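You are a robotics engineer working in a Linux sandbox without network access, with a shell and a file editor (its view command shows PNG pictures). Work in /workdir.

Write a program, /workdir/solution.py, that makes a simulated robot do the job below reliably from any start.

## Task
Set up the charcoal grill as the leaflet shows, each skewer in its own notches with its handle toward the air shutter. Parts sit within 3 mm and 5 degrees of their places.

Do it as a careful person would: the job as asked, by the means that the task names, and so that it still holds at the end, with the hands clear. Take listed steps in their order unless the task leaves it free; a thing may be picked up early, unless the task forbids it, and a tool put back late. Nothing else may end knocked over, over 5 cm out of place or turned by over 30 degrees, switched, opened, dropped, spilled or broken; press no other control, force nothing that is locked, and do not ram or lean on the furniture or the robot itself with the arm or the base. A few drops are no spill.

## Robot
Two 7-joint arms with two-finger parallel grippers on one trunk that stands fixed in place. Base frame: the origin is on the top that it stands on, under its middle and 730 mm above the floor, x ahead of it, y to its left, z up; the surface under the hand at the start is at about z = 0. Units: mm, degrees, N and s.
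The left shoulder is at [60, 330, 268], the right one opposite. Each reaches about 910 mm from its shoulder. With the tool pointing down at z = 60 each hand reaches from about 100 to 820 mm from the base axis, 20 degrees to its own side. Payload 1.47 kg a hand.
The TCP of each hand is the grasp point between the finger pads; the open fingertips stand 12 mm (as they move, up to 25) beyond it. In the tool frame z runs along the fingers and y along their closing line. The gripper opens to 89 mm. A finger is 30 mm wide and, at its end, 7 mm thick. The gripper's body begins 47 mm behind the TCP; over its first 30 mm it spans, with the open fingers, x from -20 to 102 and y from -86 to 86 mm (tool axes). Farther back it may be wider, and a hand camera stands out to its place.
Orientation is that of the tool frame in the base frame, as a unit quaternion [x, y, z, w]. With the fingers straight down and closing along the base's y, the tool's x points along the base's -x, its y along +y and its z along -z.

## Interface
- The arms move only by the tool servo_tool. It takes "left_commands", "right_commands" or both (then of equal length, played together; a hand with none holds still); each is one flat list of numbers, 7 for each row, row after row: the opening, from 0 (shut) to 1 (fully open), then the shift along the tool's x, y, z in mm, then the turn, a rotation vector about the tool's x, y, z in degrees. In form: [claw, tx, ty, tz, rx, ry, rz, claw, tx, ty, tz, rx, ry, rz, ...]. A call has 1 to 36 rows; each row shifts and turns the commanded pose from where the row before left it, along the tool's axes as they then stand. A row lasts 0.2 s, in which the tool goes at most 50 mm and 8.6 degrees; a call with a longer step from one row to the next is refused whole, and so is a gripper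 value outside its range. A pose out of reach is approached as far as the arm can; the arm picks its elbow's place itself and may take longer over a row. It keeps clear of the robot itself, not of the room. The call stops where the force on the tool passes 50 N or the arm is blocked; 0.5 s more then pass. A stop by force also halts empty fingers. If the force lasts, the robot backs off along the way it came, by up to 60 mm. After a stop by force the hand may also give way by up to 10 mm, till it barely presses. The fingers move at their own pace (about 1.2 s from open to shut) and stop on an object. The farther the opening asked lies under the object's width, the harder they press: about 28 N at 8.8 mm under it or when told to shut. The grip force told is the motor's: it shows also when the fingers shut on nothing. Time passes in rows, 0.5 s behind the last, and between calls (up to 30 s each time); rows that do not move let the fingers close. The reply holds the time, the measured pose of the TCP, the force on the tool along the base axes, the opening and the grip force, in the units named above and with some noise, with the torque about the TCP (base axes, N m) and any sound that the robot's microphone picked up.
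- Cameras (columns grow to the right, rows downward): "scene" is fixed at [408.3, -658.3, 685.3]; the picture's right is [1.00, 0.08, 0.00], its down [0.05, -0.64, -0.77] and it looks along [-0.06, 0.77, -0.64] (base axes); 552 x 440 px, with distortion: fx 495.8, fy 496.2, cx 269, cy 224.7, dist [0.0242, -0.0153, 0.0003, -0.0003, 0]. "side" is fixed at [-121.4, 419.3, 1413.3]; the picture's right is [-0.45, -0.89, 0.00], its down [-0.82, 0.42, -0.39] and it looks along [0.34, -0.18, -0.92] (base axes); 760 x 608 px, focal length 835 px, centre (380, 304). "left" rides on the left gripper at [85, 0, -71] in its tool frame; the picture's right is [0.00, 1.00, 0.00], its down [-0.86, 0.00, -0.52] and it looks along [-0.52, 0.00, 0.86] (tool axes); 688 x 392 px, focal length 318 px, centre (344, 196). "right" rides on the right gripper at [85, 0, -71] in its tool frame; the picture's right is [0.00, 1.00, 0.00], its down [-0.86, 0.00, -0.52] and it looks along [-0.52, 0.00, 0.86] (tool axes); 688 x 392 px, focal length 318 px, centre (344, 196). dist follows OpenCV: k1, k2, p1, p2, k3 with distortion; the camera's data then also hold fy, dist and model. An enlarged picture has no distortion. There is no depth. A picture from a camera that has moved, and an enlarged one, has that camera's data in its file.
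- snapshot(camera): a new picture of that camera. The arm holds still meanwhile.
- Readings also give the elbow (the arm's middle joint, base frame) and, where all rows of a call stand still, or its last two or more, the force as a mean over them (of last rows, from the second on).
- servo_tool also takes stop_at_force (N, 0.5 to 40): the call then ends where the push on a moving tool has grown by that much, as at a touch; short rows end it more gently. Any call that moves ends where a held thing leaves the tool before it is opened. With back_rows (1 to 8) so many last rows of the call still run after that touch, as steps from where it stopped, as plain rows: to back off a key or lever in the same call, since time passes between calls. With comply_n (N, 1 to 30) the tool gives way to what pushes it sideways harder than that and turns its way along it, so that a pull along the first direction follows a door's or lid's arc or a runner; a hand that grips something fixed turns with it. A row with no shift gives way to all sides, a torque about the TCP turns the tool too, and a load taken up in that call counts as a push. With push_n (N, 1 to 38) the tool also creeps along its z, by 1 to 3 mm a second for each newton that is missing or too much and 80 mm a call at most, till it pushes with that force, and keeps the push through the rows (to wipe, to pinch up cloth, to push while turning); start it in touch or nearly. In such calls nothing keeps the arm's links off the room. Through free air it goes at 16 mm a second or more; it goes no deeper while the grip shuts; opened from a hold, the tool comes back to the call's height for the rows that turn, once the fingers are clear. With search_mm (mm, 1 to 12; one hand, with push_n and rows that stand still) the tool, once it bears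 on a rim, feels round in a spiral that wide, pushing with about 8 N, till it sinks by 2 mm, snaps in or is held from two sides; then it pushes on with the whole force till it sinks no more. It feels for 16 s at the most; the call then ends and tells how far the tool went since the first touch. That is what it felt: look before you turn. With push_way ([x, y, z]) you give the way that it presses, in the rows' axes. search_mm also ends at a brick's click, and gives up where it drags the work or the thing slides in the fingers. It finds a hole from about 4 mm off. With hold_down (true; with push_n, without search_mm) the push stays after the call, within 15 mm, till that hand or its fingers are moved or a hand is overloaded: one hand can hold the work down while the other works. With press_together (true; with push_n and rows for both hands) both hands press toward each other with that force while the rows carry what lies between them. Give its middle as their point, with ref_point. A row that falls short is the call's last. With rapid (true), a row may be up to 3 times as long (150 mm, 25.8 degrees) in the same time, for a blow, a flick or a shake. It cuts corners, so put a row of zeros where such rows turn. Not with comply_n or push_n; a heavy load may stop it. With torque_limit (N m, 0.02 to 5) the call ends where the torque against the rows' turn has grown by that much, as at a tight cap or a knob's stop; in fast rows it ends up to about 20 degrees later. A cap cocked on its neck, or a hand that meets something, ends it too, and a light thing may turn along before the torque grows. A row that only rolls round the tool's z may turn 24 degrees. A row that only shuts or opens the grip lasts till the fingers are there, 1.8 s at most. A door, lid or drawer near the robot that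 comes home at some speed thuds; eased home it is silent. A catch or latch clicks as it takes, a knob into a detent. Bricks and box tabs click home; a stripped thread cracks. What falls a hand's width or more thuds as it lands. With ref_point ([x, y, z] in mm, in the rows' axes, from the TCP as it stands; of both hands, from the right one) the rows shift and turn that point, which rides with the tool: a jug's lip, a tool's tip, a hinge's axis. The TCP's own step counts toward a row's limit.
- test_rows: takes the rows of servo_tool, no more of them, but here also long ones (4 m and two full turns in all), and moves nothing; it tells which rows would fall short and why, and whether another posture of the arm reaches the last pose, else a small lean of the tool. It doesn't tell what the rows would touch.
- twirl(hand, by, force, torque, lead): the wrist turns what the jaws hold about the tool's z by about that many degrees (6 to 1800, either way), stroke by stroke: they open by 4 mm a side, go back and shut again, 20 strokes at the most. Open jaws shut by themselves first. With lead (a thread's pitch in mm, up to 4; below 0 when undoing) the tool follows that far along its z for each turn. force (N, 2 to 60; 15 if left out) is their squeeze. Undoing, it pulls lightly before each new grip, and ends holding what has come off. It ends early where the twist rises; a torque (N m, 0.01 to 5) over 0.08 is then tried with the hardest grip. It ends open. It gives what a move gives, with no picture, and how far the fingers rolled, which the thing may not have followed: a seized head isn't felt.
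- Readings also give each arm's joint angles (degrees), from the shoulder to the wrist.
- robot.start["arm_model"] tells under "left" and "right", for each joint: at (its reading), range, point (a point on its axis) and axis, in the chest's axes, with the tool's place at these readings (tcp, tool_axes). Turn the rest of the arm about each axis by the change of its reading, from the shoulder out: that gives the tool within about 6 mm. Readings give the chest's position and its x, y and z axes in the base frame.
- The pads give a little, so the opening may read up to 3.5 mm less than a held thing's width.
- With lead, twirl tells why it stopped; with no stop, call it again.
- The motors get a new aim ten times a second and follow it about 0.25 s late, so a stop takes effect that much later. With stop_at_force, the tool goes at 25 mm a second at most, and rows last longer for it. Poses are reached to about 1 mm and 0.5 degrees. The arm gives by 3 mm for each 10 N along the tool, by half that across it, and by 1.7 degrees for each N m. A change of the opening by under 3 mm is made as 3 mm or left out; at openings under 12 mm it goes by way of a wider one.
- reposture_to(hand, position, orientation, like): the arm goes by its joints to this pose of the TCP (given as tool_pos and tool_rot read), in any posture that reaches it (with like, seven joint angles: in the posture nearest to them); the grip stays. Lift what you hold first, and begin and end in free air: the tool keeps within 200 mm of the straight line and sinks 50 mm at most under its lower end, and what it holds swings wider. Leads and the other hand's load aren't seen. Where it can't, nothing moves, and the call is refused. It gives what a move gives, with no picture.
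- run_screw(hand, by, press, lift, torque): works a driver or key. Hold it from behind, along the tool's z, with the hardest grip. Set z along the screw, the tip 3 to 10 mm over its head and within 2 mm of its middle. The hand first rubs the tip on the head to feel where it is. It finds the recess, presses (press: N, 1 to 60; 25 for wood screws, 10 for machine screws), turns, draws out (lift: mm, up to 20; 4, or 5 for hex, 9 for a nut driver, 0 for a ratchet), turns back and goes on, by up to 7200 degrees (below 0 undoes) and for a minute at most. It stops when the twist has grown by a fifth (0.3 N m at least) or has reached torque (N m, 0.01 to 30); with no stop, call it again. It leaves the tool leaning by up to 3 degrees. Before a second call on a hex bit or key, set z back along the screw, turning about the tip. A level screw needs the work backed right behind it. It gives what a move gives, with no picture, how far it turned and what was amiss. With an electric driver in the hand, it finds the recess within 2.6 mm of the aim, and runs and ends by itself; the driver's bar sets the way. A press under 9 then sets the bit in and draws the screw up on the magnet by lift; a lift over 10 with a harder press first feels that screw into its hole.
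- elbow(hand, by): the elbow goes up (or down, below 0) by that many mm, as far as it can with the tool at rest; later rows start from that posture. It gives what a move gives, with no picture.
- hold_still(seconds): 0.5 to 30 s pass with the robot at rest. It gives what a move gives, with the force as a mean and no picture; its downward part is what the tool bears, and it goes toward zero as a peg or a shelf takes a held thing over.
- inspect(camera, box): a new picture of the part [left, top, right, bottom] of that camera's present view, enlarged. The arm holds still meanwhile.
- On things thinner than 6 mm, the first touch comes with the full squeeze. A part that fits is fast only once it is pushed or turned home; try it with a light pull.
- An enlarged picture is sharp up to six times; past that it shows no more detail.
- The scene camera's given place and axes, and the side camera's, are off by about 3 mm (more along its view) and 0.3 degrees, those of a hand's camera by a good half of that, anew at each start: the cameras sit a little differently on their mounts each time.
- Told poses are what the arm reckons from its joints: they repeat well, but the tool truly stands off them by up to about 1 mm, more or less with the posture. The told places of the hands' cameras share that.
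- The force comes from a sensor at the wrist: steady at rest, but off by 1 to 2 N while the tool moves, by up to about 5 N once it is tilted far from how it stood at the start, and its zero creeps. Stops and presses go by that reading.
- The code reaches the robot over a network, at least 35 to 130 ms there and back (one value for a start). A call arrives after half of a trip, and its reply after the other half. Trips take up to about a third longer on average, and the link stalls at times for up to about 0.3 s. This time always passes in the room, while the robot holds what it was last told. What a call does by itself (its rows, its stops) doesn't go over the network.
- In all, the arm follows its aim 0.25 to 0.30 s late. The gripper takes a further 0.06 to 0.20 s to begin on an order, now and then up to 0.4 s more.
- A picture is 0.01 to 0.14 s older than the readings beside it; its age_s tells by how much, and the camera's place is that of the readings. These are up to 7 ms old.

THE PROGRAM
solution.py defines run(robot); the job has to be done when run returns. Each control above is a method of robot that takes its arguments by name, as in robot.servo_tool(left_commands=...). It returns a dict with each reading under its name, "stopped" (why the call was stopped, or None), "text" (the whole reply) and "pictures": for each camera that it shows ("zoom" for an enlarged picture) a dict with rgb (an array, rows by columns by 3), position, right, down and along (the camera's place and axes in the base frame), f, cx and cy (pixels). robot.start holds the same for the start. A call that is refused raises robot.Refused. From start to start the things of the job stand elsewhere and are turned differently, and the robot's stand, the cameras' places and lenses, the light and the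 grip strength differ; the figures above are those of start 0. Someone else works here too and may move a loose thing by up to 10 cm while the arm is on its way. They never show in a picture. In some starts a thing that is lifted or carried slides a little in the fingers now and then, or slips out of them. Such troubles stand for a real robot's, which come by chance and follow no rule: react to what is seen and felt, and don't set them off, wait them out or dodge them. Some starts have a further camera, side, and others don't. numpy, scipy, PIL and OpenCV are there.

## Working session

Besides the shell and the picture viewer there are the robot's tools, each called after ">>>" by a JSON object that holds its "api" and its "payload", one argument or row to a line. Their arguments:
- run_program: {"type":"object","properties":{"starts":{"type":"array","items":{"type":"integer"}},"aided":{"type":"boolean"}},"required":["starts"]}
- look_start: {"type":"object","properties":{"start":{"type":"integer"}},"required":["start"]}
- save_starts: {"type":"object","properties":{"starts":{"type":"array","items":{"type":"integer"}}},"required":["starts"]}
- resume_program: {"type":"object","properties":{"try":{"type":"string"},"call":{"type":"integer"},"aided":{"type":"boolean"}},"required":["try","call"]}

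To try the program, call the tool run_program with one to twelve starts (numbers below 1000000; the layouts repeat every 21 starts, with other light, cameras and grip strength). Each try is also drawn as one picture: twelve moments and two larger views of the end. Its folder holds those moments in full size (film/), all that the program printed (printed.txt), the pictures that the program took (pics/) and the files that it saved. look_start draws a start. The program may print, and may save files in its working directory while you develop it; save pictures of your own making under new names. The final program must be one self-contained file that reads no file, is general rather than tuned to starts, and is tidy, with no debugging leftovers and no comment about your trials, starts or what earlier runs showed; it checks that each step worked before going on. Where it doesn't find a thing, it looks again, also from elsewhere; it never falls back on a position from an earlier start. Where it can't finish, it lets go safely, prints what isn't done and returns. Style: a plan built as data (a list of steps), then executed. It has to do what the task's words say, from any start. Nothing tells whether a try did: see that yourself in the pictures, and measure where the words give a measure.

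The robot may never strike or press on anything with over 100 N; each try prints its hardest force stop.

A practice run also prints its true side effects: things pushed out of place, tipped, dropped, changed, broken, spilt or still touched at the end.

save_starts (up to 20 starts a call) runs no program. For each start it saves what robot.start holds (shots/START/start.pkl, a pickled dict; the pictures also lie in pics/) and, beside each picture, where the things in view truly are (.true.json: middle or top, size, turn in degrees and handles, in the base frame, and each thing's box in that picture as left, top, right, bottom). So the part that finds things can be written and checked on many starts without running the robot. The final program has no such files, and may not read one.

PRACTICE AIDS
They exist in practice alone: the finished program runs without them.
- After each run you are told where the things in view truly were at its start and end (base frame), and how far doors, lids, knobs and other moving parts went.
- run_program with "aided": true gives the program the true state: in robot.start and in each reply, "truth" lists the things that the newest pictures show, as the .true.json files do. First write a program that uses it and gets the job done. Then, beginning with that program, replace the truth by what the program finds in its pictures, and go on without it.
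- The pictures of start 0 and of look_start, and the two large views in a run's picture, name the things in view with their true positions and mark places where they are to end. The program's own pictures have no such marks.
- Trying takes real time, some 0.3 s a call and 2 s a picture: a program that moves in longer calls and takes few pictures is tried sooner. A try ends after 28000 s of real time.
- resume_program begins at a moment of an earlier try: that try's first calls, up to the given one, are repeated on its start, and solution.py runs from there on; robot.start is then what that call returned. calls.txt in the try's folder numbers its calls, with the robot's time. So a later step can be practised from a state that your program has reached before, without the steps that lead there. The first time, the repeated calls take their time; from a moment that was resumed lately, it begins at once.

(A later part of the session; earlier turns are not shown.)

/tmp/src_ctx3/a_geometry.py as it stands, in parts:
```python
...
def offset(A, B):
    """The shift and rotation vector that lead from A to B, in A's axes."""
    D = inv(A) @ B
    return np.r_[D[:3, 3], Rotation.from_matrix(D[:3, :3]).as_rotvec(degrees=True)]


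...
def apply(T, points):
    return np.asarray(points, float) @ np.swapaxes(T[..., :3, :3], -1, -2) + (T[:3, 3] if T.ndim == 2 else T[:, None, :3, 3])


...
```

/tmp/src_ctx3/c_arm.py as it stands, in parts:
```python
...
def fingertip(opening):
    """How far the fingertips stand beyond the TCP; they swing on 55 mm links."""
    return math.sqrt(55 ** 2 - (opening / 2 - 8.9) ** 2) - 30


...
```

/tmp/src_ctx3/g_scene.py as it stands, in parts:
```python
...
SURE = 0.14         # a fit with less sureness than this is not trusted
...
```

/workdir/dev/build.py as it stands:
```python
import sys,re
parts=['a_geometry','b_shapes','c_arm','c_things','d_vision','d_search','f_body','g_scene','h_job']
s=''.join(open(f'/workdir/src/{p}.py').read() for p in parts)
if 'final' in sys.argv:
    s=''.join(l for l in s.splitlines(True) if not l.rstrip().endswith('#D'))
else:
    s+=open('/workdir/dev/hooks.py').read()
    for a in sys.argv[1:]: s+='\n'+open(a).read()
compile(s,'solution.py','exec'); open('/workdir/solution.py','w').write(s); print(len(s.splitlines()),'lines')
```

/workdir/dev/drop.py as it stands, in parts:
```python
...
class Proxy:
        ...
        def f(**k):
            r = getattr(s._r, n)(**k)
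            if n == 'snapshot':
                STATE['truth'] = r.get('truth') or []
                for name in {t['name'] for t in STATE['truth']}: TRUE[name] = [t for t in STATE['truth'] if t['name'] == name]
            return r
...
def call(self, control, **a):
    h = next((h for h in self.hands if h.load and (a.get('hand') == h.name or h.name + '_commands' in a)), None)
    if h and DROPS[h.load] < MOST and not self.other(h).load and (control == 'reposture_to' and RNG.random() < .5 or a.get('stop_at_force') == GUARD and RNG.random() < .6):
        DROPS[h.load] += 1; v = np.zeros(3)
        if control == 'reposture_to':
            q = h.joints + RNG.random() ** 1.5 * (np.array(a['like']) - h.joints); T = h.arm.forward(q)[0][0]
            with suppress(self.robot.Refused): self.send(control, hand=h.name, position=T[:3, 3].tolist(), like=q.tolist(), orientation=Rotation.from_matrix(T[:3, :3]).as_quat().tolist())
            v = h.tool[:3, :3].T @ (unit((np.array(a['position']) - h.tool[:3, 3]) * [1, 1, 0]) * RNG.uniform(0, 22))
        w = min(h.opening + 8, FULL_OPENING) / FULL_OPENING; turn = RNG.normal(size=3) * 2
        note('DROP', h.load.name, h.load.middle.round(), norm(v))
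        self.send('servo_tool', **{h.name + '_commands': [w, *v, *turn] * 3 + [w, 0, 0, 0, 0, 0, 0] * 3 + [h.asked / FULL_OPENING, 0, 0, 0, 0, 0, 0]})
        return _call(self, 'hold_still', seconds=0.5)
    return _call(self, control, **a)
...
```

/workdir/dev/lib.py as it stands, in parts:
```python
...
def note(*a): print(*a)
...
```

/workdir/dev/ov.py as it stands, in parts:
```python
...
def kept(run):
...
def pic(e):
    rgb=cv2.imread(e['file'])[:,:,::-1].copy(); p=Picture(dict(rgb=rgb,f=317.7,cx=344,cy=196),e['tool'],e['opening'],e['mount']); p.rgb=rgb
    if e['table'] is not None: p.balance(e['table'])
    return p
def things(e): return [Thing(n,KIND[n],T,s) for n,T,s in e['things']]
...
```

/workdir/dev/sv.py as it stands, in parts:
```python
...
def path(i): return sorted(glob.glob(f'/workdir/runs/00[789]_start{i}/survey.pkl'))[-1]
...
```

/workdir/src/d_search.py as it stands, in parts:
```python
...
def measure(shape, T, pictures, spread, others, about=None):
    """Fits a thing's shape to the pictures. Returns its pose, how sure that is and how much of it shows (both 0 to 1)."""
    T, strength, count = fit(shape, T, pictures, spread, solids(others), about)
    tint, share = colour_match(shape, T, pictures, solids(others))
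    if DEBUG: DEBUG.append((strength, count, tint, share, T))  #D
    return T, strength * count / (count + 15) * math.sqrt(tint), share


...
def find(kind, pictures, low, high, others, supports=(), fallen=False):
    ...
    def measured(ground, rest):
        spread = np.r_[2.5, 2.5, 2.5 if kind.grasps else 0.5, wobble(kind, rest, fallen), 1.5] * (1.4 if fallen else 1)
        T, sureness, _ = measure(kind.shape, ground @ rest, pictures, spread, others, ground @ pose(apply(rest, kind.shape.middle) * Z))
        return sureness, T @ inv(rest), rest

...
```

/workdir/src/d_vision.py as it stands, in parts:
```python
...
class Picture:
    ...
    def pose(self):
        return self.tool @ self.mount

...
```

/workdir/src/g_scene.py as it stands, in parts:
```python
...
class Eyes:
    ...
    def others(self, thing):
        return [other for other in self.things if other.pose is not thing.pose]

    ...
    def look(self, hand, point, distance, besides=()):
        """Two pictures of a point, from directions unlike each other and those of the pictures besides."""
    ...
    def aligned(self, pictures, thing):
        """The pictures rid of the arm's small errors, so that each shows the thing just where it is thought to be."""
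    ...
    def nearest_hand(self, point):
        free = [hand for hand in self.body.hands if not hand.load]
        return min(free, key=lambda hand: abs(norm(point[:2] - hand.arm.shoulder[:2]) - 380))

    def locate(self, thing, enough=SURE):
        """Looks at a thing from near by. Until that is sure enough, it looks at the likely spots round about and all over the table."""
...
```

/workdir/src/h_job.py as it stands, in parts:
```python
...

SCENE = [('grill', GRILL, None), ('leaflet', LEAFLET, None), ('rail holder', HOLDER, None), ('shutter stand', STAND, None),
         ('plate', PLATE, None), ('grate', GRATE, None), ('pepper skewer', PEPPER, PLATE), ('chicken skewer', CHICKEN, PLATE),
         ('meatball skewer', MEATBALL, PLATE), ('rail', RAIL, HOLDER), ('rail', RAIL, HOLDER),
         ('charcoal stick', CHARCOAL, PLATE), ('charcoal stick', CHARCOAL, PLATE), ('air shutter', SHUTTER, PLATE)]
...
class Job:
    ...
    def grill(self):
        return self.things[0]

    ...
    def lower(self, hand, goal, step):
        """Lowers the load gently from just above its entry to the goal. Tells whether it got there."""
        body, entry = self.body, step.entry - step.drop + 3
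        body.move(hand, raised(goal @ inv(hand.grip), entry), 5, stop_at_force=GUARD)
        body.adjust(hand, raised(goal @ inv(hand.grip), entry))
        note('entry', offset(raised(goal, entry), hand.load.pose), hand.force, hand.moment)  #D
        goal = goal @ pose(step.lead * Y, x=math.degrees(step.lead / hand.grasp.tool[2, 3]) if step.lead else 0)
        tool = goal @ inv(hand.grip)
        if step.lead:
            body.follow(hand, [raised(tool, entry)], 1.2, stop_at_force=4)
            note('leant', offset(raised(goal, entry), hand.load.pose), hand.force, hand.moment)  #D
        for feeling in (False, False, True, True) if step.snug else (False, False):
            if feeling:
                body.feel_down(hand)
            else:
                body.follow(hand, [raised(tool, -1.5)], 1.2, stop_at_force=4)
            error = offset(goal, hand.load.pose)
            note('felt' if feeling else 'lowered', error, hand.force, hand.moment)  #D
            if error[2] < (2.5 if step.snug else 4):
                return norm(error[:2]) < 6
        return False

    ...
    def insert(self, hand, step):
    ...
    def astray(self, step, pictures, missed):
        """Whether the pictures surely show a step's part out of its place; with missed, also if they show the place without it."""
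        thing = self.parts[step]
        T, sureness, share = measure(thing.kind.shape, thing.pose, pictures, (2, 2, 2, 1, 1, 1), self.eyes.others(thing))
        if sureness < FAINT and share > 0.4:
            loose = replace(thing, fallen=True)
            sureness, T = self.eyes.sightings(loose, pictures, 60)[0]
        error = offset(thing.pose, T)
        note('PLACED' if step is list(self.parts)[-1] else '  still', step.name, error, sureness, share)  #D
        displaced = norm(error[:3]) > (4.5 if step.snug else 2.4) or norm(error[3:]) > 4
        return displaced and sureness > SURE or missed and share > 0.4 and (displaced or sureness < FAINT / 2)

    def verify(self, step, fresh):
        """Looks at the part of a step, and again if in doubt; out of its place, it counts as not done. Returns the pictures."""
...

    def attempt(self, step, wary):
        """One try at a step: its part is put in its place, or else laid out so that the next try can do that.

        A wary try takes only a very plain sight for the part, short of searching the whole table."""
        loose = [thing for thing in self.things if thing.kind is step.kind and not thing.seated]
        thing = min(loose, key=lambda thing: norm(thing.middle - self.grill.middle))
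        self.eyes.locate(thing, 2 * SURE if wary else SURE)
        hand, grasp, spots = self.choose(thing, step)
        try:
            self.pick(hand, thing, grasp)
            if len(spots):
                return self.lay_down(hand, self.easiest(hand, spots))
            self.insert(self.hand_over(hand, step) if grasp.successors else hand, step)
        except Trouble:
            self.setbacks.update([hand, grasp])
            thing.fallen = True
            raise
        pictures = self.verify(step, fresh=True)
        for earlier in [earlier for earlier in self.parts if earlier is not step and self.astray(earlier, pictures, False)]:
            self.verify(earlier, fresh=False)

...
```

```bash
cd /workdir; cat > /tmp/e7.py <<'EOF'
import sys; sys.path.insert(0,'/workdir/dev'); from ed import *
sub('search','''        T, sureness, _ = measure(kind.shape, ground @ rest, pictures, spread, others, ground @ pose(apply(rest, kind.shape.middle) * Z))
        return sureness, T @ inv(rest), rest''','''        T, sureness, share = measure(kind.shape, ground @ rest, pictures, spread, others, ground @ pose(apply(rest, kind.shape.middle) * Z))
        return sureness * min(share / 0.6 if fallen else 1, 1), T @ inv(rest), rest''')
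EOF
python3 /tmp/e7.py; python3 dev/build.py dev/drop.py
cat > dev/sm.sh <<'EOF'
#!/bin/bash
# sm.sh RUNPREFIX : what happened after each drop or trouble
for d in /workdir/runs/$1*; do echo "== $d"; grep -E "DROP|TROUBLE|Error|PLACED|cpu" $d/log.txt | sed -E 's/ +/ /g; s/ (into|onto) (the|its) [a-z ]*//; s/ out of the fingers//' | cut -c1-${2:-110}; done
EOF
chmod +x dev/sm.sh
```

```text
1951 lines
```

>>> {"api": "run_program", "payload": {
  "starts": [21,22],
  "aided": true
}}

```text
start 21: the program ran to its end; ended at 2252 s after 1229 calls; force stops 0; side effects: grill shutter was dropped, not set down; grill coal0 was dropped, not set down; grill rail1 was dropped, not set down; grill coal1 was dropped, not set down; picture: runs/034_start21/film.png
truly, at the start (base frame, mm): clay table grill middle [277.0, 135.0, 62.0], turned -97.0 degrees; iron fire grate middle [267.0, 525.0, 16.0], turned 117.0 degrees; air shutter middle [613.0, -119.0, 4.0], turned -63.0 degrees; notched rail middle [402.0, 452.0, 20.0], turned -89.0 degrees; charcoal stick middle [558.0, 72.0, 13.0], turned -92.0 degrees; notched rail middle [450.0, 453.0, 20.0], turned -89.0 degrees; charcoal stick middle [467.0, -201.0, 13.0], turned -40.0 degrees; chicken skewer middle [147.0, -68.0, 16.0], turned -98.0 degrees; pepper skewer middle [224.0, -196.0, 21.0], turned 22.0 degrees; meatball skewer middle [458.0, 62.0, 13.0], turned -35.0 degrees; shutter stand middle [445.0, -85.0, 20.0], turned -90.0 degrees; skewer plate middle [249.0, -155.0, 5.0], turned -99.0 degrees; rail holder middle [426.0, 453.0, 9.0], turned -89.0 degrees
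truly, at the end (base frame, mm): clay table grill middle [277.0, 135.0, 62.0], turned -97.0 degrees; iron fire grate middle [282.0, 134.0, 82.0], turned 83.0 degrees; air shutter middle [200.0, 144.0, 60.0], turned -97.0 degrees; notched rail middle [340.0, 128.0, 124.0], turned -97.0 degrees; charcoal stick middle [288.0, 194.0, 84.0], turned -97.0 degrees; notched rail middle [223.0, 142.0, 124.0], turned 83.0 degrees; charcoal stick middle [274.0, 74.0, 84.0], turned -97.0 degrees; chicken skewer middle [274.0, 201.0, 129.0], turned 83.0 degrees; pepper skewer middle [268.0, 136.0, 129.0], turned -7.0 degrees; meatball skewer middle [259.0, 71.0, 129.0], turned -97.0 degrees; shutter stand middle [445.0, -85.0, 20.0], turned -90.0 degrees; skewer plate middle [249.0, -155.0, 5.0], turned -99.0 degrees
air shutter into its guides: the air shutter slipped out of the fingers
grate onto the ledges: the grate has been moved
grate onto the ledges: the grate slipped out of the fingers
first charcoal stick onto the grate: the charcoal stick slipped out of the fingers
second charcoal stick onto the grate: the charcoal stick slipped out of the fingers
back rail into its brackets: the rail slipped out of the fingers
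back rail into its brackets: the rail has slid in the fingers
front rail into its brackets: the rail slipped out of the fingers
chicken skewer into the left notches: the chicken skewer slipped out of the fingers
pepper skewer into the middle notches: the pepper skewer slipped out of the fingers
meatball skewer into the right notches: the meatball skewer slipped out of the fingers
The grill is set up.

start 22: the program ran to its end; ended at 2117 s after 1244 calls; force stops 0; side effects: grill shutter was dropped, not set down; grill coal1 was dropped, not set down; grill grate was dropped, not set down; picture: runs/034_start22/film.png
truly, at the start (base frame, mm): clay table grill middle [324.0, 239.0, 62.0], turned -97.0 degrees; iron fire grate middle [82.0, 538.0, 16.0], turned 112.0 degrees; air shutter middle [544.0, 183.0, 4.0], turned 26.0 degrees; notched rail middle [343.0, 572.0, 20.0], turned -97.0 degrees; charcoal stick middle [349.0, -217.0, 13.0], turned -86.0 degrees; notched rail middle [390.0, 566.0, 20.0], turned -97.0 degrees; charcoal stick middle [442.0, -72.0, 13.0], turned 157.0 degrees; chicken skewer middle [190.0, -92.0, 21.0], turned -106.0 degrees; pepper skewer middle [187.0, -230.0, 17.0], turned 23.0 degrees; meatball skewer middle [205.0, 1.0, 21.0], turned -116.0 degrees; shutter stand middle [445.0, 15.0, 20.0], turned -90.0 degrees; skewer plate middle [204.0, -96.0, 5.0], turned -106.0 degrees
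truly, at the end (base frame, mm): clay table grill middle [323.0, 239.0, 62.0], turned -97.0 degrees; iron fire grate middle [328.0, 238.0, 82.0], turned -97.0 degrees; air shutter middle [246.0, 247.0, 60.0], turned -97.0 degrees; notched rail middle [386.0, 232.0, 124.0], turned -97.0 degrees; charcoal stick middle [320.0, 177.0, 84.0], turned -97.0 degrees; notched rail middle [269.0, 245.0, 124.0], turned -97.0 degrees; charcoal stick middle [334.0, 300.0, 84.0], turned -97.0 degrees; chicken skewer middle [322.0, 304.0, 129.0], turned -96.0 degrees; pepper skewer middle [313.0, 239.0, 129.0], turned -96.0 degrees; meatball skewer middle [306.0, 175.0, 129.0], turned -97.0 degrees; shutter stand middle [445.0, 15.0, 20.0], turned -90.0 degrees; skewer plate middle [204.0, -96.0, 5.0], turned -106.0 degrees
air shutter into its guides: the air shutter slipped out of the fingers
grate onto the ledges: the grate slipped out of the fingers
first charcoal stick onto the grate: the charcoal stick slipped out of the fingers
second charcoal stick onto the grate: the charcoal stick slipped out of the fingers
back rail into its brackets: the rail slipped out of the fingers
back rail into its brackets: the rail is not in its place
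front rail into its brackets: the rail slipped out of the fingers
front rail into its brackets: the rail is not in its place
chicken skewer into the left notches: the chicken skewer slipped out of the fingers
pepper skewer into the middle notches: the pepper skewer slipped out of the fingers
meatball skewer into the right notches: the meatball skewer slipped out of the fingers
meatball skewer into the right notches: the meatball skewer has slid in the fingers
The grill is set up.
```

```bash
cd /workdir; ls runs/034_start22; dev/sm.sh 034 120 | grep -v slipped
```

```text
calls.txt
film
film.png
kept.pkl
landed.pkl
log.txt
pics
printed.txt
replies.txt
solution.py
truth.pkl
== /workdir/runs/034_start21
[103 206s] DROP air shutter [ 609. -114. 176.] 6.04
[165 310s] PLACED air shutter[-0.14 0.38 0.13 1.57 0.04 -0.01] 0.23 1.0
[185 351s] TROUBLE the grate has been moved
[215 402s] DROP grate [308. 171. 164.] 16.72
[358 676s] PLACED grate[ 0.33 -0.37 -0.7 -0.09 0.01 0.38] 0.22 0.97
[390 729s] DROP charcoal stick [553. 74. 168.] 3.13
[451 826s] PLACED first charcoal stick[ 0.93 0.9 0.16 0.15 0.06 -0.39] 0.24 1.0
[493 897s] DROP charcoal stick [ 456. -189. 181.] 7.44
[559 1005s] PLACED second charcoal stick[-0.47 0.77 -0.41 0.09 -0.03 -0.25] 0.22 1.0
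[585 1047s] DROP rail [340. 127. 215.] 0.0
[623 1126s] TROUBLE the rail has slid in the fingers
[784 1521s] PLACED back rail[ 0.71 0.11 -0.6 1.14 -0.08 0.33] 0.33 1.0
[810 1561s] DROP rail [426. 329. 195.] 15.54
[881 1682s] PLACED front rail[-0.76 -0.88 0.82 -1.31 -0.07 -0. ] 0.22 1.0
[914 1742s] DROP chicken skewer [229. 2. 191.] 20.73
[1024 1940s] PLACED chicken skewer[-0.36 -1.65 0.59 0.03 0.15 -0. ] 0.38 1.0
[1058 1995s] DROP pepper skewer [284. 77. 230.] 6.08
[1116 2083s] PLACED pepper skewer[-0.18 -1.01 -0.58 0.23 0.16 0.46] 0.41 1.0
[1154 2145s] DROP meatball skewer [267. 70. 219.] 0.0
[1229 2252s] PLACED meatball skewer[ 0.31 -0.65 -0.82 0.12 0.06 0.1 ] 0.39 1.0
[1229 2252s] cpu 367.51
== /workdir/runs/034_start22
[98 191s] DROP air shutter [524. 191. 187.] 2.49
[209 388s] PLACED air shutter[ 0.23 -0.05 -0.04 1.08 0.03 -0.22] 0.22 1.0
[236 428s] DROP grate [112. 543. 177.] 12.74
[315 556s] PLACED grate[ 0.09 0.74 -0.65 0.18 -0.02 -0.06] 0.22 0.98
[360 632s] DROP charcoal stick [395. 223. 202.] 7.88
[437 752s] PLACED first charcoal stick[-0.61 0.34 0.1 0. -0.08 0.32] 0.24 1.0
[477 820s] DROP charcoal stick [320. 176. 175.] 0.0
[555 943s] PLACED second charcoal stick[ 0.75 0.36 0.09 -0. 0.1 0.46] 0.25 1.0
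[581 983s] DROP rail [385. 231. 215.] 0.0
[649 1137s] PLACED back rail[-0.29 3.72 0.31 -0.02 -0.19 4.07] 0.17 1.0
[656 1148s] PLACED back rail[-0.01 3.52 0.3 -0.22 -0.2 4.16] 0.16 1.0
[656 1148s] PLACED second charcoal stick[ 0.75 0.29 -0.63 0.35 -0.17 0.12] 0.28 1.0
[711 1240s] PLACED back rail[ 0.54 -0.75 0.71 0.46 -0.47 -0.54] 0.28 1.0
[743 1287s] DROP rail [270. 244. 145.] 0.0
[805 1419s] PLACED front rail[ 0.69 -5.78 0.66 0.48 0.2 -2.53] 0.18 0.98
[813 1433s] PLACED front rail[ 0.64 -5.03 -0.67 0.35 -0.05 -2.69] 0.18 1.0
[813 1433s] PLACED back rail[ 0.75 -0.4 -1.22 -0.02 -0.23 -0.15] 0.31 1.0
[868 1538s] PLACED front rail[-0.25 -0.85 1.08 0.01 0.53 0.21] 0.16 1.0
[900 1591s] DROP chicken skewer [260. 127. 270.] 10.86
[961 1682s] PLACED chicken skewer[-0.21 0.42 -0.52 0.09 0.11 0.02] 0.42 1.0
[1029 1802s] DROP pepper skewer [514. 173. 182.] 18.29
[1086 1890s] PLACED pepper skewer[ 0.59 -1.77 -0.84 0.47 0.16 0.39] 0.42 1.0
[1133 1959s] DROP meatball skewer [249. 65. 200.] 6.49
[1178 2027s] TROUBLE the meatball skewer has slid in the fingers
[1244 2116s] PLACED meatball skewer[-0.13 -0.74 -0.68 0.01 0.06 0.1 ] 0.33 1.0
[1244 2116s] cpu 260.92
```

```bash
cd /workdir; cat > dev/lg.sh <<'EOF'
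#!/bin/bash
# lg.sh RUN a b : the log between two calls, tightened
awk -v a=$2 -v b=$3 '{c=substr($1,2)+0} c>=a && c<=b' /workdir/runs/$1/log.txt | sed -E 's/ +/ /g; s/\[ /[/g; s/ \]/]/g; s/ [0-9]+s\]/]/' | grep -vE "${4:-squeeze|at grasp|from above}" | cut -c1-150
EOF
chmod +x dev/lg.sh; dev/lg.sh 034_start22 581 660; echo; dev/lg.sh 034_start22 743 815;
```

```text
[581] in hand [0.01 0.09 -0.14] [0.09 0.38 -0.04] 0.34 0.34 [-0.7 1.1 -2.2]
[581] grill [0.19 0.92 0.42 0.01 -0. -0.07] 0.39
[581] DROP rail [385. 231. 215.] 0.0
[585] TROUBLE the rail slipped out of the fingers
[594] seen rail [378. 195. 127.] up [-0.02 0.36 0.93] 0.19 | true ([386.0, 231.0, 124.0], -97.0, 0) 37
[594] choose rail right 0 0 cost 0.2 pick [1. 0.2] put [0.3 0.]
[608] before grasp [-0. -0.64 -0.05 0.03 -0. -0.27] 0.3
[618] in hand [0.08 0.19 -0.3] [0.49 -1.29 -0.12] 0.23 0.36 [0.2 -0.5 -1.8]
[622] in hand [-0.04 -0.01 0.07] [0.49 -1.29 -0.12] 0.18 0.25 [0.2 -0.5 -1.6]
[622] grill [0.55 -0.16 -0.1 0.02 -0.01 -0.32] 0.35
[625] in hand [0. -0.01 -0.04] [0.49 -1.29 -0.12] 0.2 0.26 [0.6 -0.8 -1.6]
[625] grill [0.09 0.1 0.01 0.01 -0.03 0.02] 0.36
[630] entry [-0.81 0.67 -0.34 -0.05 0.69 -0.03] [0.4 -0.6 -1.3] [0. 0.07 -0.01]
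[631] lowered [0.66 -0.31 4.86 0.01 -0.28 0.06] [0.4 -0.3 -0.8] [0.09 0.05 -0.01]
[632] lowered [0.1 -0.23 4.86 0.09 -0.36 0.06] [0.2 -0.6 -1.4] [0.13 0.02 0.]
[633] felt [2.78 -0.01 5.06 -0.23 -0.38 1.19] [2.3 0.7 1.] [0.11 -0.04 -0.26]
[634] felt [-2.17 3.08 -0.33 0.34 2.17 4.44] [1.5 -1.6 3.4] [-0.05 -0.03 -0.03]
[649] PLACED back rail into its brackets [-0.29 3.72 0.31 -0.02 -0.19 4.07] 0.17 1.0
[656] PLACED back rail into its brackets [-0.01 3.52 0.3 -0.22 -0.2 4.16] 0.16 1.0
[656] still air shutter into its guides [-0.08 -1.18 0.58 0.52 -0.02 0.05] 0.2 1.0
[656] still grate onto the ledges [-0.27 0.65 -0.53 0.13 0.17 -0.04] 0.14 0.85
[656] still first charcoal stick onto the grate [-0.53 0.63 -0.19 0.02 0.06 -0.14] 0.25 1.0
[656] PLACED second charcoal stick onto the grate [0.75 0.29 -0.63 0.35 -0.17 0.12] 0.28 1.0

[743] in hand [0.22 0.18 0.01] [0.31 0.31 0.03] 0.26 0.26 [-1. 1.4 -2.3]
[743] grill [-0.86 -0.11 0.8 0.01 0.01 0.01] 0.28
[743] DROP rail [270. 244. 145.] 0.0
[747] TROUBLE the rail slipped out of the fingers
[756] seen rail [265. 241. 128.] up [-0. 0.46 0.89] 0.15 | true ([269.0, 245.0, 124.0], -97.0, 0) 7
[756] choose rail right 6 0 cost 0.5 pick [1. 0.3] put [0. 0.]
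[770] before grasp [-0.06 -0.49 -0.04 0.01 0. -0.07] 0.15
[778] in hand [0.11 -0.06 0.16] [0.82 -2.66 0.58] 0.25 0.3 [0.8 -0.1 -1.6]
[782] in hand [0.16 -0.07 0.23] [0.82 -2.66 0.58] 0.28 0.36 [0.2 -0.2 -1.6]
[782] grill [-0.06 -0.3 0.43 -0.01 0.01 -0.22] 0.24
[785] in hand [0.1 -0.02 0.11] [0.82 -2.66 0.58] 0.26 0.35 [0.6 -0.2 -1.6]
[785] grill [-0.08 -0.08 0.31 -0.02 0.02 -0.09] 0.25
[786] entry [0.37 0.49 -0.29 0.01 -0.2 0.08] [0.2 -0.4 -1.8] [-0.05 0.04 0.01]
[787] lowered [-0.32 0.07 6.35 -0.13 0.38 0.23] [0.8 -0.5 -0.6] [-0.03 0.11 0.02]
[788] lowered [-0.24 -0.1 6.38 0.27 0.07 -0.12] [1.2 0.4 -0.4] [-0.06 0.06 0.09]
[789] STOPPED servo_tool stopped in row 3 (right hand): it sank and bears again, or is held from two sides; the commanded pose is now the measured one
[789] felt [-0.24 -5.7 0.64 0.14 0.36 -2.93] [1. 0.1 0.] [0.03 0.03 0.05]
[805] PLACED front rail into its brackets [0.69 -5.78 0.66 0.48 0.2 -2.53] 0.18 0.98
[813] PLACED front rail into its brackets [0.64 -5.03 -0.67 0.35 -0.05 -2.69] 0.18 1.0
[813] still air shutter into its guides [0.06 -0.95 -1.33 0.97 0.03 -0.06] 0.22 1.0
[813] still grate onto the ledges [-0.04 0.66 -1.5 -0.05 0.15 -0.1] 0.11 0.84
[813] still first charcoal stick onto the grate [-0.54 0.57 -0.58 -0.07 0.02 -0.19] 0.31 1.0
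[813] still second charcoal stick onto the grate [0.63 0.44 -1. 0.05 0.01 -0.14] 0.31 1.0
[813] PLACED back rail into its brackets [0.75 -0.4 -1.22 -0.02 -0.23 -0.15] 0.31 1.0
```

```bash
cd /workdir; cat > dev/t_hand.py <<'EOF'
"""in-hand fits of recorded runs: the near fit against the best wide one"""
from ov import *
for run in sys.argv[1:]:
    for e in kept(run):
        if e['load'] is None: continue
        th=things(e); t=th[e['load']]; oth=[o for o in th if o is not t]; p=pic(e)
        w=min(t.kind.grasps,key=lambda g:norm(offset(t.pose@g.tool,e['tool']))).width
        pads=e['tool']@pose((fingertip(w)-8)*Z)
        def fitted(x,z,shift,turn):
            return measure(t.kind.shape,pads@pose((x,0,z))@inv(pads)@t.pose,[p],(shift,.3,shift,.3,turn,.3),oth,pads)
        T,s,_=fitted(0,0,1.5,t.kind.play); U,r,_=max((fitted(x,z,5,7.5) for x in (0,13,-13) for z in (0,13)),key=lambda f:f[1])
        d=offset(pads,U@inv(T)@pads)
        if r>1.12*s or s<.08: print(run[4:],e['call'],t.name[:7],f'{s:.2f} {r:.2f} {r/s:.2f}',d[[0,2,4]].round(1),flush=True)
EOF
(dev/py dev/t_hand.py 034_start21 032_start100 032_start101 > /tmp/s1.txt & dev/py dev/t_hand.py 034_start22 032_start103 > /tmp/s2.txt; wait); cat /tmp/s1.txt /tmp/s2.txt; dev/py dev/ov.py 034_start22 608 625 770 785
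```

```text
start21 149 air shu 0.21 0.24 1.16 [-7.6  8.1  6.3]
start21 152 air shu 0.19 0.25 1.33 [-6.2  5.8  1.2]
start21 539 charcoa 0.14 0.18 1.29 [ 1.1 -2.   1.3]
start21 623 rail 0.17 0.32 1.91 [16.3  2.1  3.2]
start21 627 rail 0.11 0.23 2.07 [16.7  1.4  3.6]
start21 867 rail 0.25 0.29 1.19 [ 5.8 -5.   4.6]
start21 968 chicken 0.28 0.36 1.30 [-4.5 15.   7.9]
start21 1098 pepper  0.16 0.20 1.27 [-2.6 11.2  0.8]
start21 1102 pepper  0.13 0.23 1.79 [-4.1 11.5 -1.4]
start21 1105 pepper  0.16 0.23 1.45 [-3.  11.4 -0.1]
start21 1206 meatbal 0.22 0.25 1.18 [-2.4  2.3 -5.3]
start21 1210 meatbal 0.21 0.24 1.14 [-3.3  2.2 -5.3]
start21 1213 meatbal 0.25 0.28 1.12 [-2.3  2.2 -5. ]
start100 214 charcoa 0.23 0.27 1.15 [ 0.5 -1.2  0. ]
start100 264 charcoa 0.21 0.27 1.29 [ 0.9 -2.   0.4]
start100 269 charcoa 0.25 0.29 1.16 [ 0.6 -1.3  0.4]
start100 420 chicken 0.01 0.05 5.34 [13.5 13.3  0.2]
start100 425 chicken 0.02 0.06 3.95 [12.3 12.9 -0.3]
start100 583 meatbal 0.20 0.23 1.13 [ 0.3 -1.  -1.8]
start100 588 meatbal 0.21 0.26 1.22 [-3.3  2.7 -5.1]
start101 93 air shu 0.20 0.25 1.21 [-0.2 -1.1 -8.7]
start101 98 air shu 0.22 0.31 1.41 [-6.5  4.4 -7.3]
start101 202 charcoa 0.22 0.29 1.27 [ 0.8 -1.7  0.9]
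start101 209 charcoa 0.10 0.15 1.51 [ 2.  -5.4 -2.4]
start101 257 charcoa 0.23 0.26 1.14 [ 0.9 -2.8 -2.5]
start101 265 charcoa 0.18 0.22 1.19 [ 0.8 -1.4  0.5]
start101 301 rail 0.33 0.41 1.25 [ 0.5 -1.7  0.4]
start22 96 air shu 0.11 0.13 1.20 [-15.  11.  -8.]
start22 182 air shu 0.28 0.35 1.24 [0.2 0.1 0.7]
start22 185 air shu 0.27 0.33 1.20 [-13.7  12.1   0.7]
start22 411 charcoa 0.11 0.15 1.41 [ 2.3 -1.7 -0.2]
start22 414 charcoa 0.12 0.15 1.24 [ 0.6 -1.5 -0.3]
start22 525 charcoa 0.17 0.20 1.14 [ 0.9 -2.7  0.3]
start22 529 charcoa 0.20 0.23 1.13 [-0.  -1.2  3. ]
start22 532 charcoa 0.15 0.17 1.20 [ 0.2 -1.6  2.8]
start22 618 rail 0.23 0.36 1.53 [3.3 2.7 7.3]
start22 622 rail 0.17 0.26 1.54 [15.8  0.2  2.9]
start22 625 rail 0.20 0.26 1.28 [14.8  1.3  2.4]
start22 778 rail 0.25 0.30 1.20 [ 6.1  0.6 -4.9]
start22 782 rail 0.28 0.37 1.32 [3.7 3.3 1.8]
start22 785 rail 0.27 0.35 1.33 [3.7 2.8 2.2]
start22 1178 meatbal 0.02 0.02 1.04 [-5.5  9.  -1.9]
start103 134 air shu 0.26 0.38 1.47 [-2.4 -3.  -8.7]
start103 143 air shu 0.20 0.23 1.19 [ 0. -1. -7.]
start103 233 charcoa 0.21 0.28 1.37 [-0.7  1.9  0.5]
start103 293 charcoa 0.15 0.18 1.17 [ 0.7 -1.  -0.2]
start103 296 charcoa 0.13 0.16 1.29 [ 0.4 -2.1 -2.2]
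start103 411 charcoa 0.03 0.11 3.25 [ 0.2  7.4 -9.1]
start103 415 charcoa 0.05 0.23 4.39 [-0.7  3.6 -8.8]
start103 458 charcoa 0.15 0.18 1.17 [ 1.  -1.5  0.6]
start103 551 chicken 0.20 0.24 1.19 [-1.1 -0.8 -1.9]
```

View /workdir/v/a.png

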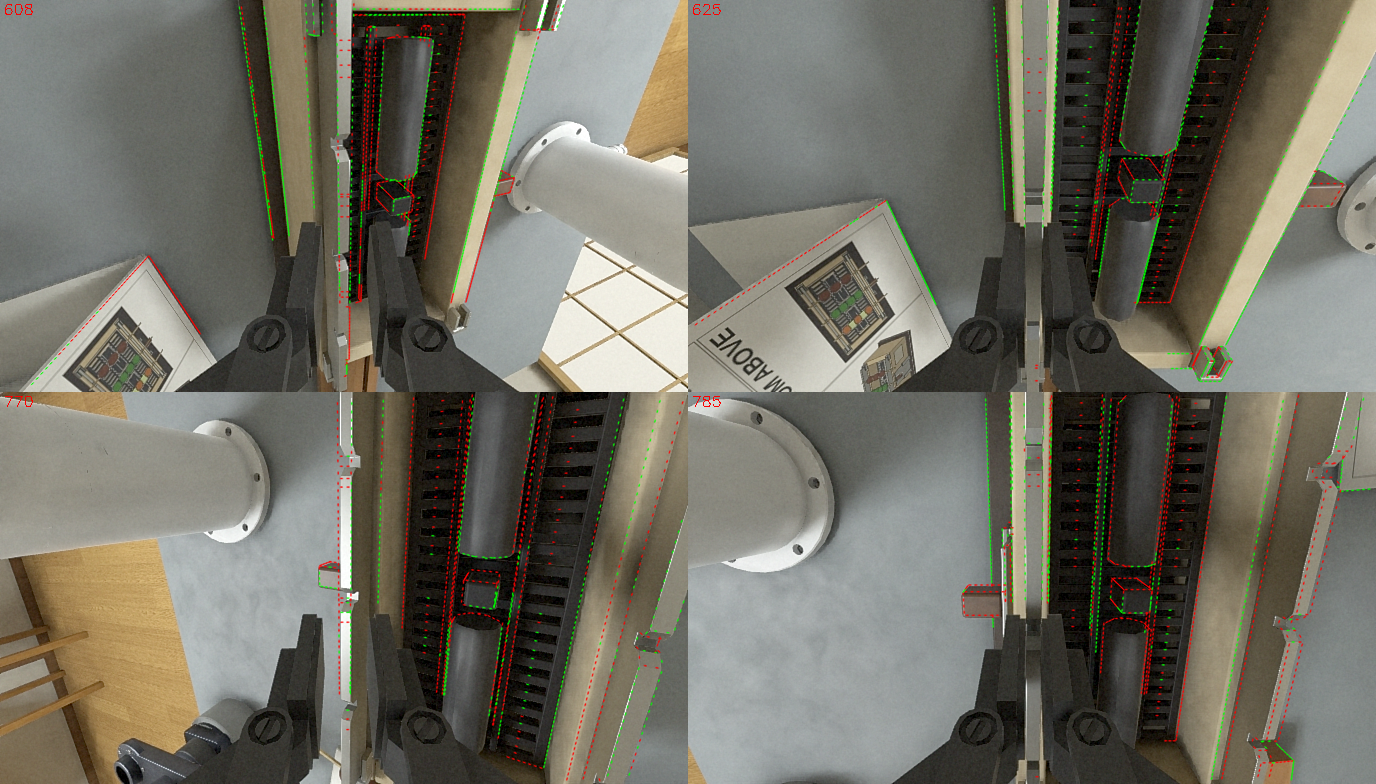

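```bash
cd /workdir; cat > /tmp/e8.py <<'EOF'
import sys; sys.path.insert(0,'/workdir/dev'); from ed import *
sub('job','''

SCENE = [''','''
    def admits(self, place, T):
        """Whether the part at T counts as in its place; one in a slot does anywhere within the slot's play."""
        error, points = offset(place, T), self.kind.shape.points
        if self.snug:
            return norm(apply(T, points) - apply(place, points), axis=1).max() < 6
        return norm(error[:3]) < 2.4 and norm(error[3:]) < 4


SCENE = [''')
sub('job','''        error = offset(thing.pose, T)
        note('PLACED' if step is list(self.parts)[-1] else '  still', step.name, error, sureness, share)  #D
        displaced = norm(error[:3]) > (4.5 if step.snug else 2.4) or norm(error[3:]) > 4
''','''        note('PLACED' if missed else '  still', step.name, offset(thing.pose, T), sureness, share)  #D
        displaced = not step.admits(thing.pose, T)
''')
sub('job','return norm(error[:2]) < 6','return norm(error[:2]) < 6 and abs(error[5]) < 2.3')
sub('job','''    def attempt(self, step, wary):''','''    def dropped_in(self, step, thing):
        """Whether a part that was lost right over its place has come to lie in it. If so, the step counts as done."""
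        eyes, place = self.eyes, self.grill.pose @ step.place
        middle = apply(place, thing.kind.shape.middle)
        if not thing.fallen or norm((middle - thing.middle)[:2]) > 25:
            return False
        pictures = eyes.aligned(eyes.look(eyes.nearest_hand(middle), middle, 280), self.grill)
        T, sureness, _ = measure(thing.kind.shape, place, pictures, (2, 2, 2, 1, 1, 1), eyes.others(thing))
        note('dropped in?', offset(place, T), sureness)  #D
        if sureness > SURE and step.admits(place, T):
            thing.pose, thing.seated, self.parts[step] = place, True, thing
        return thing.seated

    def attempt(self, step, wary):''')
sub('job','''        self.eyes.locate(thing, 2 * SURE''','''        if self.dropped_in(step, thing):
            return self.review(step)
        self.eyes.locate(thing, 2 * SURE''')
sub('job','''        pictures = self.verify(step, fresh=True)
        for earlier''','''        self.review(step)

    def review(self, step):
        """Makes sure of a step that has just been done, and of the earlier ones."""
        pictures = self.verify(step, fresh=True)
        for earlier''')
EOF
python3 /tmp/e8.py; dev/lg.sh 034_start21 180 358 "squeeze|at grasp|in hand|grill \[" ; dev/lg.sh 034_start22 1133 1200 "at grasp"
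```

```text
[181] from above [0.11 0.21 0.07 -0.04 -0.02 0.13]
[185] before grasp [1.16 -3.03 -0.23 0.05 -0.06 0.4] 0.04
[185] TROUBLE the grate has been moved
[194] seen grate [275. 602. 4.] up [0. -0. 1.] 0.38 | true ([278.0, 595.0, 16.0], 117.0, 0) 14
[194] choose grate left 7 0 cost 2.4 pick [1.2 inf] put [1. 0.]
[197] from above [0.02 -0.13 -0.11 -0.22 0.01 -0.01]
[201] before grasp [-0.01 0.44 -0.02 0.1 0.02 -0.] 0.32
[215] DROP grate [308. 171. 164.] 16.72
[219] TROUBLE the grate slipped out of the fingers
[229] seen grate [308. 171. 119.] up [0.05 -0.15 0.99] 0.25 | true ([307.0, 163.0, 131.0], 86.0, 9) 15
[241] seen grate [309. 172. 119.] up [0.05 -0.14 0.99] 0.27 | true ([307.0, 163.0, 131.0], 86.0, 9) 15
[247] seen grate [308. 172. 118.] up [0.05 -0.15 0.99] 0.26 | true ([307.0, 163.0, 131.0], 86.0, 9) 15
[307] seen grate [309. 172. 119.] up [0.05 -0.15 0.99] 0.29 | true ([307.0, 163.0, 131.0], 86.0, 9) 15
[307] choose grate right 0 0 cost 0.0 pick [2. 0.] put [2. 0.]
[317] from above [0.02 0.6 -0.03 0.21 -0.08 0.17]
[321] before grasp [-0.2 -0.22 0.04 0.1 0. -0.] 0.37
[340] entry [-0.01 0.38 -0.39 -0.01 0.13 -0.05] [0. 0.2 -5.1] [-0.03 0. 0.]
[342] lowered [0.13 -0.72 -1.19 -0.01 0.13 0.3] [-0.4 0. -4.6] [0.07 -0.08 0.03]
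[358] PLACED grate onto the ledges [0.33 -0.37 -0.7 -0.09 0.01 0.38] 0.22 0.97
[358] still air shutter into its guides [-0.08 -0.93 0.92 0.39 -0.19 -0.36] 0.12 0.91
[1133] DROP meatball skewer [249. 65. 200.] 6.49
[1140] squeeze [0.0, 0.0, 0.1, 0.0, 0.1] 22.1
[1140] TROUBLE the meatball skewer slipped out of the fingers
[1156] seen meatball skewer [252. 73. 13.] up [0. -0.01 1.] 0.43 | true ([245.0, 75.0, 13.0], -106.0, 0) 7
[1156] choose meatball skewer left 82 0 cost 25.0 pick [13.8 15.4] put [0. 1.]
[1156] stage left 82 [420. -152. 13.] 27.76
[1160] from above [0.61 0.49 -0.16 1.01 0. -0.04]
[1164] before grasp [-0.34 0.12 0.06 -0.67 0. -0.01] 0.3
[1175] squeeze [1.7, 1.7, 1.7, 1.7, 1.5] 24.0
[1178] in hand [0.45 0.27 -0.14] [0.07 0.11 -0.15] 0.02 0.02 [0.6 0.7 -0.1]
[1178] TROUBLE the meatball skewer has slid in the fingers
[1179] STOPPED servo_tool stopped in row 11 (left hand): the held thing left the tool; the commanded pose is now the measured one
[1184] squeeze [0.0, 0.1, 0.1, 0.1, 0.1] 23.2
[1193] seen meatball skewer [313. 42. 15.] up [-0. -0.03 1.] 0.43 | true ([308.0, 48.0, 14.0], -134.0, 2) 8
[1193] choose meatball skewer left 52 0 cost 2.4 pick [1.2 1.3] put [1. 1.]
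[1196] from above [-0.55 0.59 -0.14 1. 0. -0.09]
[1200] before grasp [0.09 -0.08 0.08 -0.68 0. 0.02] 0.36
```

```bash
cd /workdir; sed -i 's/2 \* SURE if wary else SURE/1.7 * SURE if wary else SURE/' src/h_job.py; sed -i 's/RNG.random() < .5 or/RNG.random() < .65 or/' dev/drop.py; dev/py dev/t_sim.py 3; python3 dev/build.py dev/drop.py
```

```text
3 done 9 calls 290 staged [] {} [] 14s
1976 lines
```

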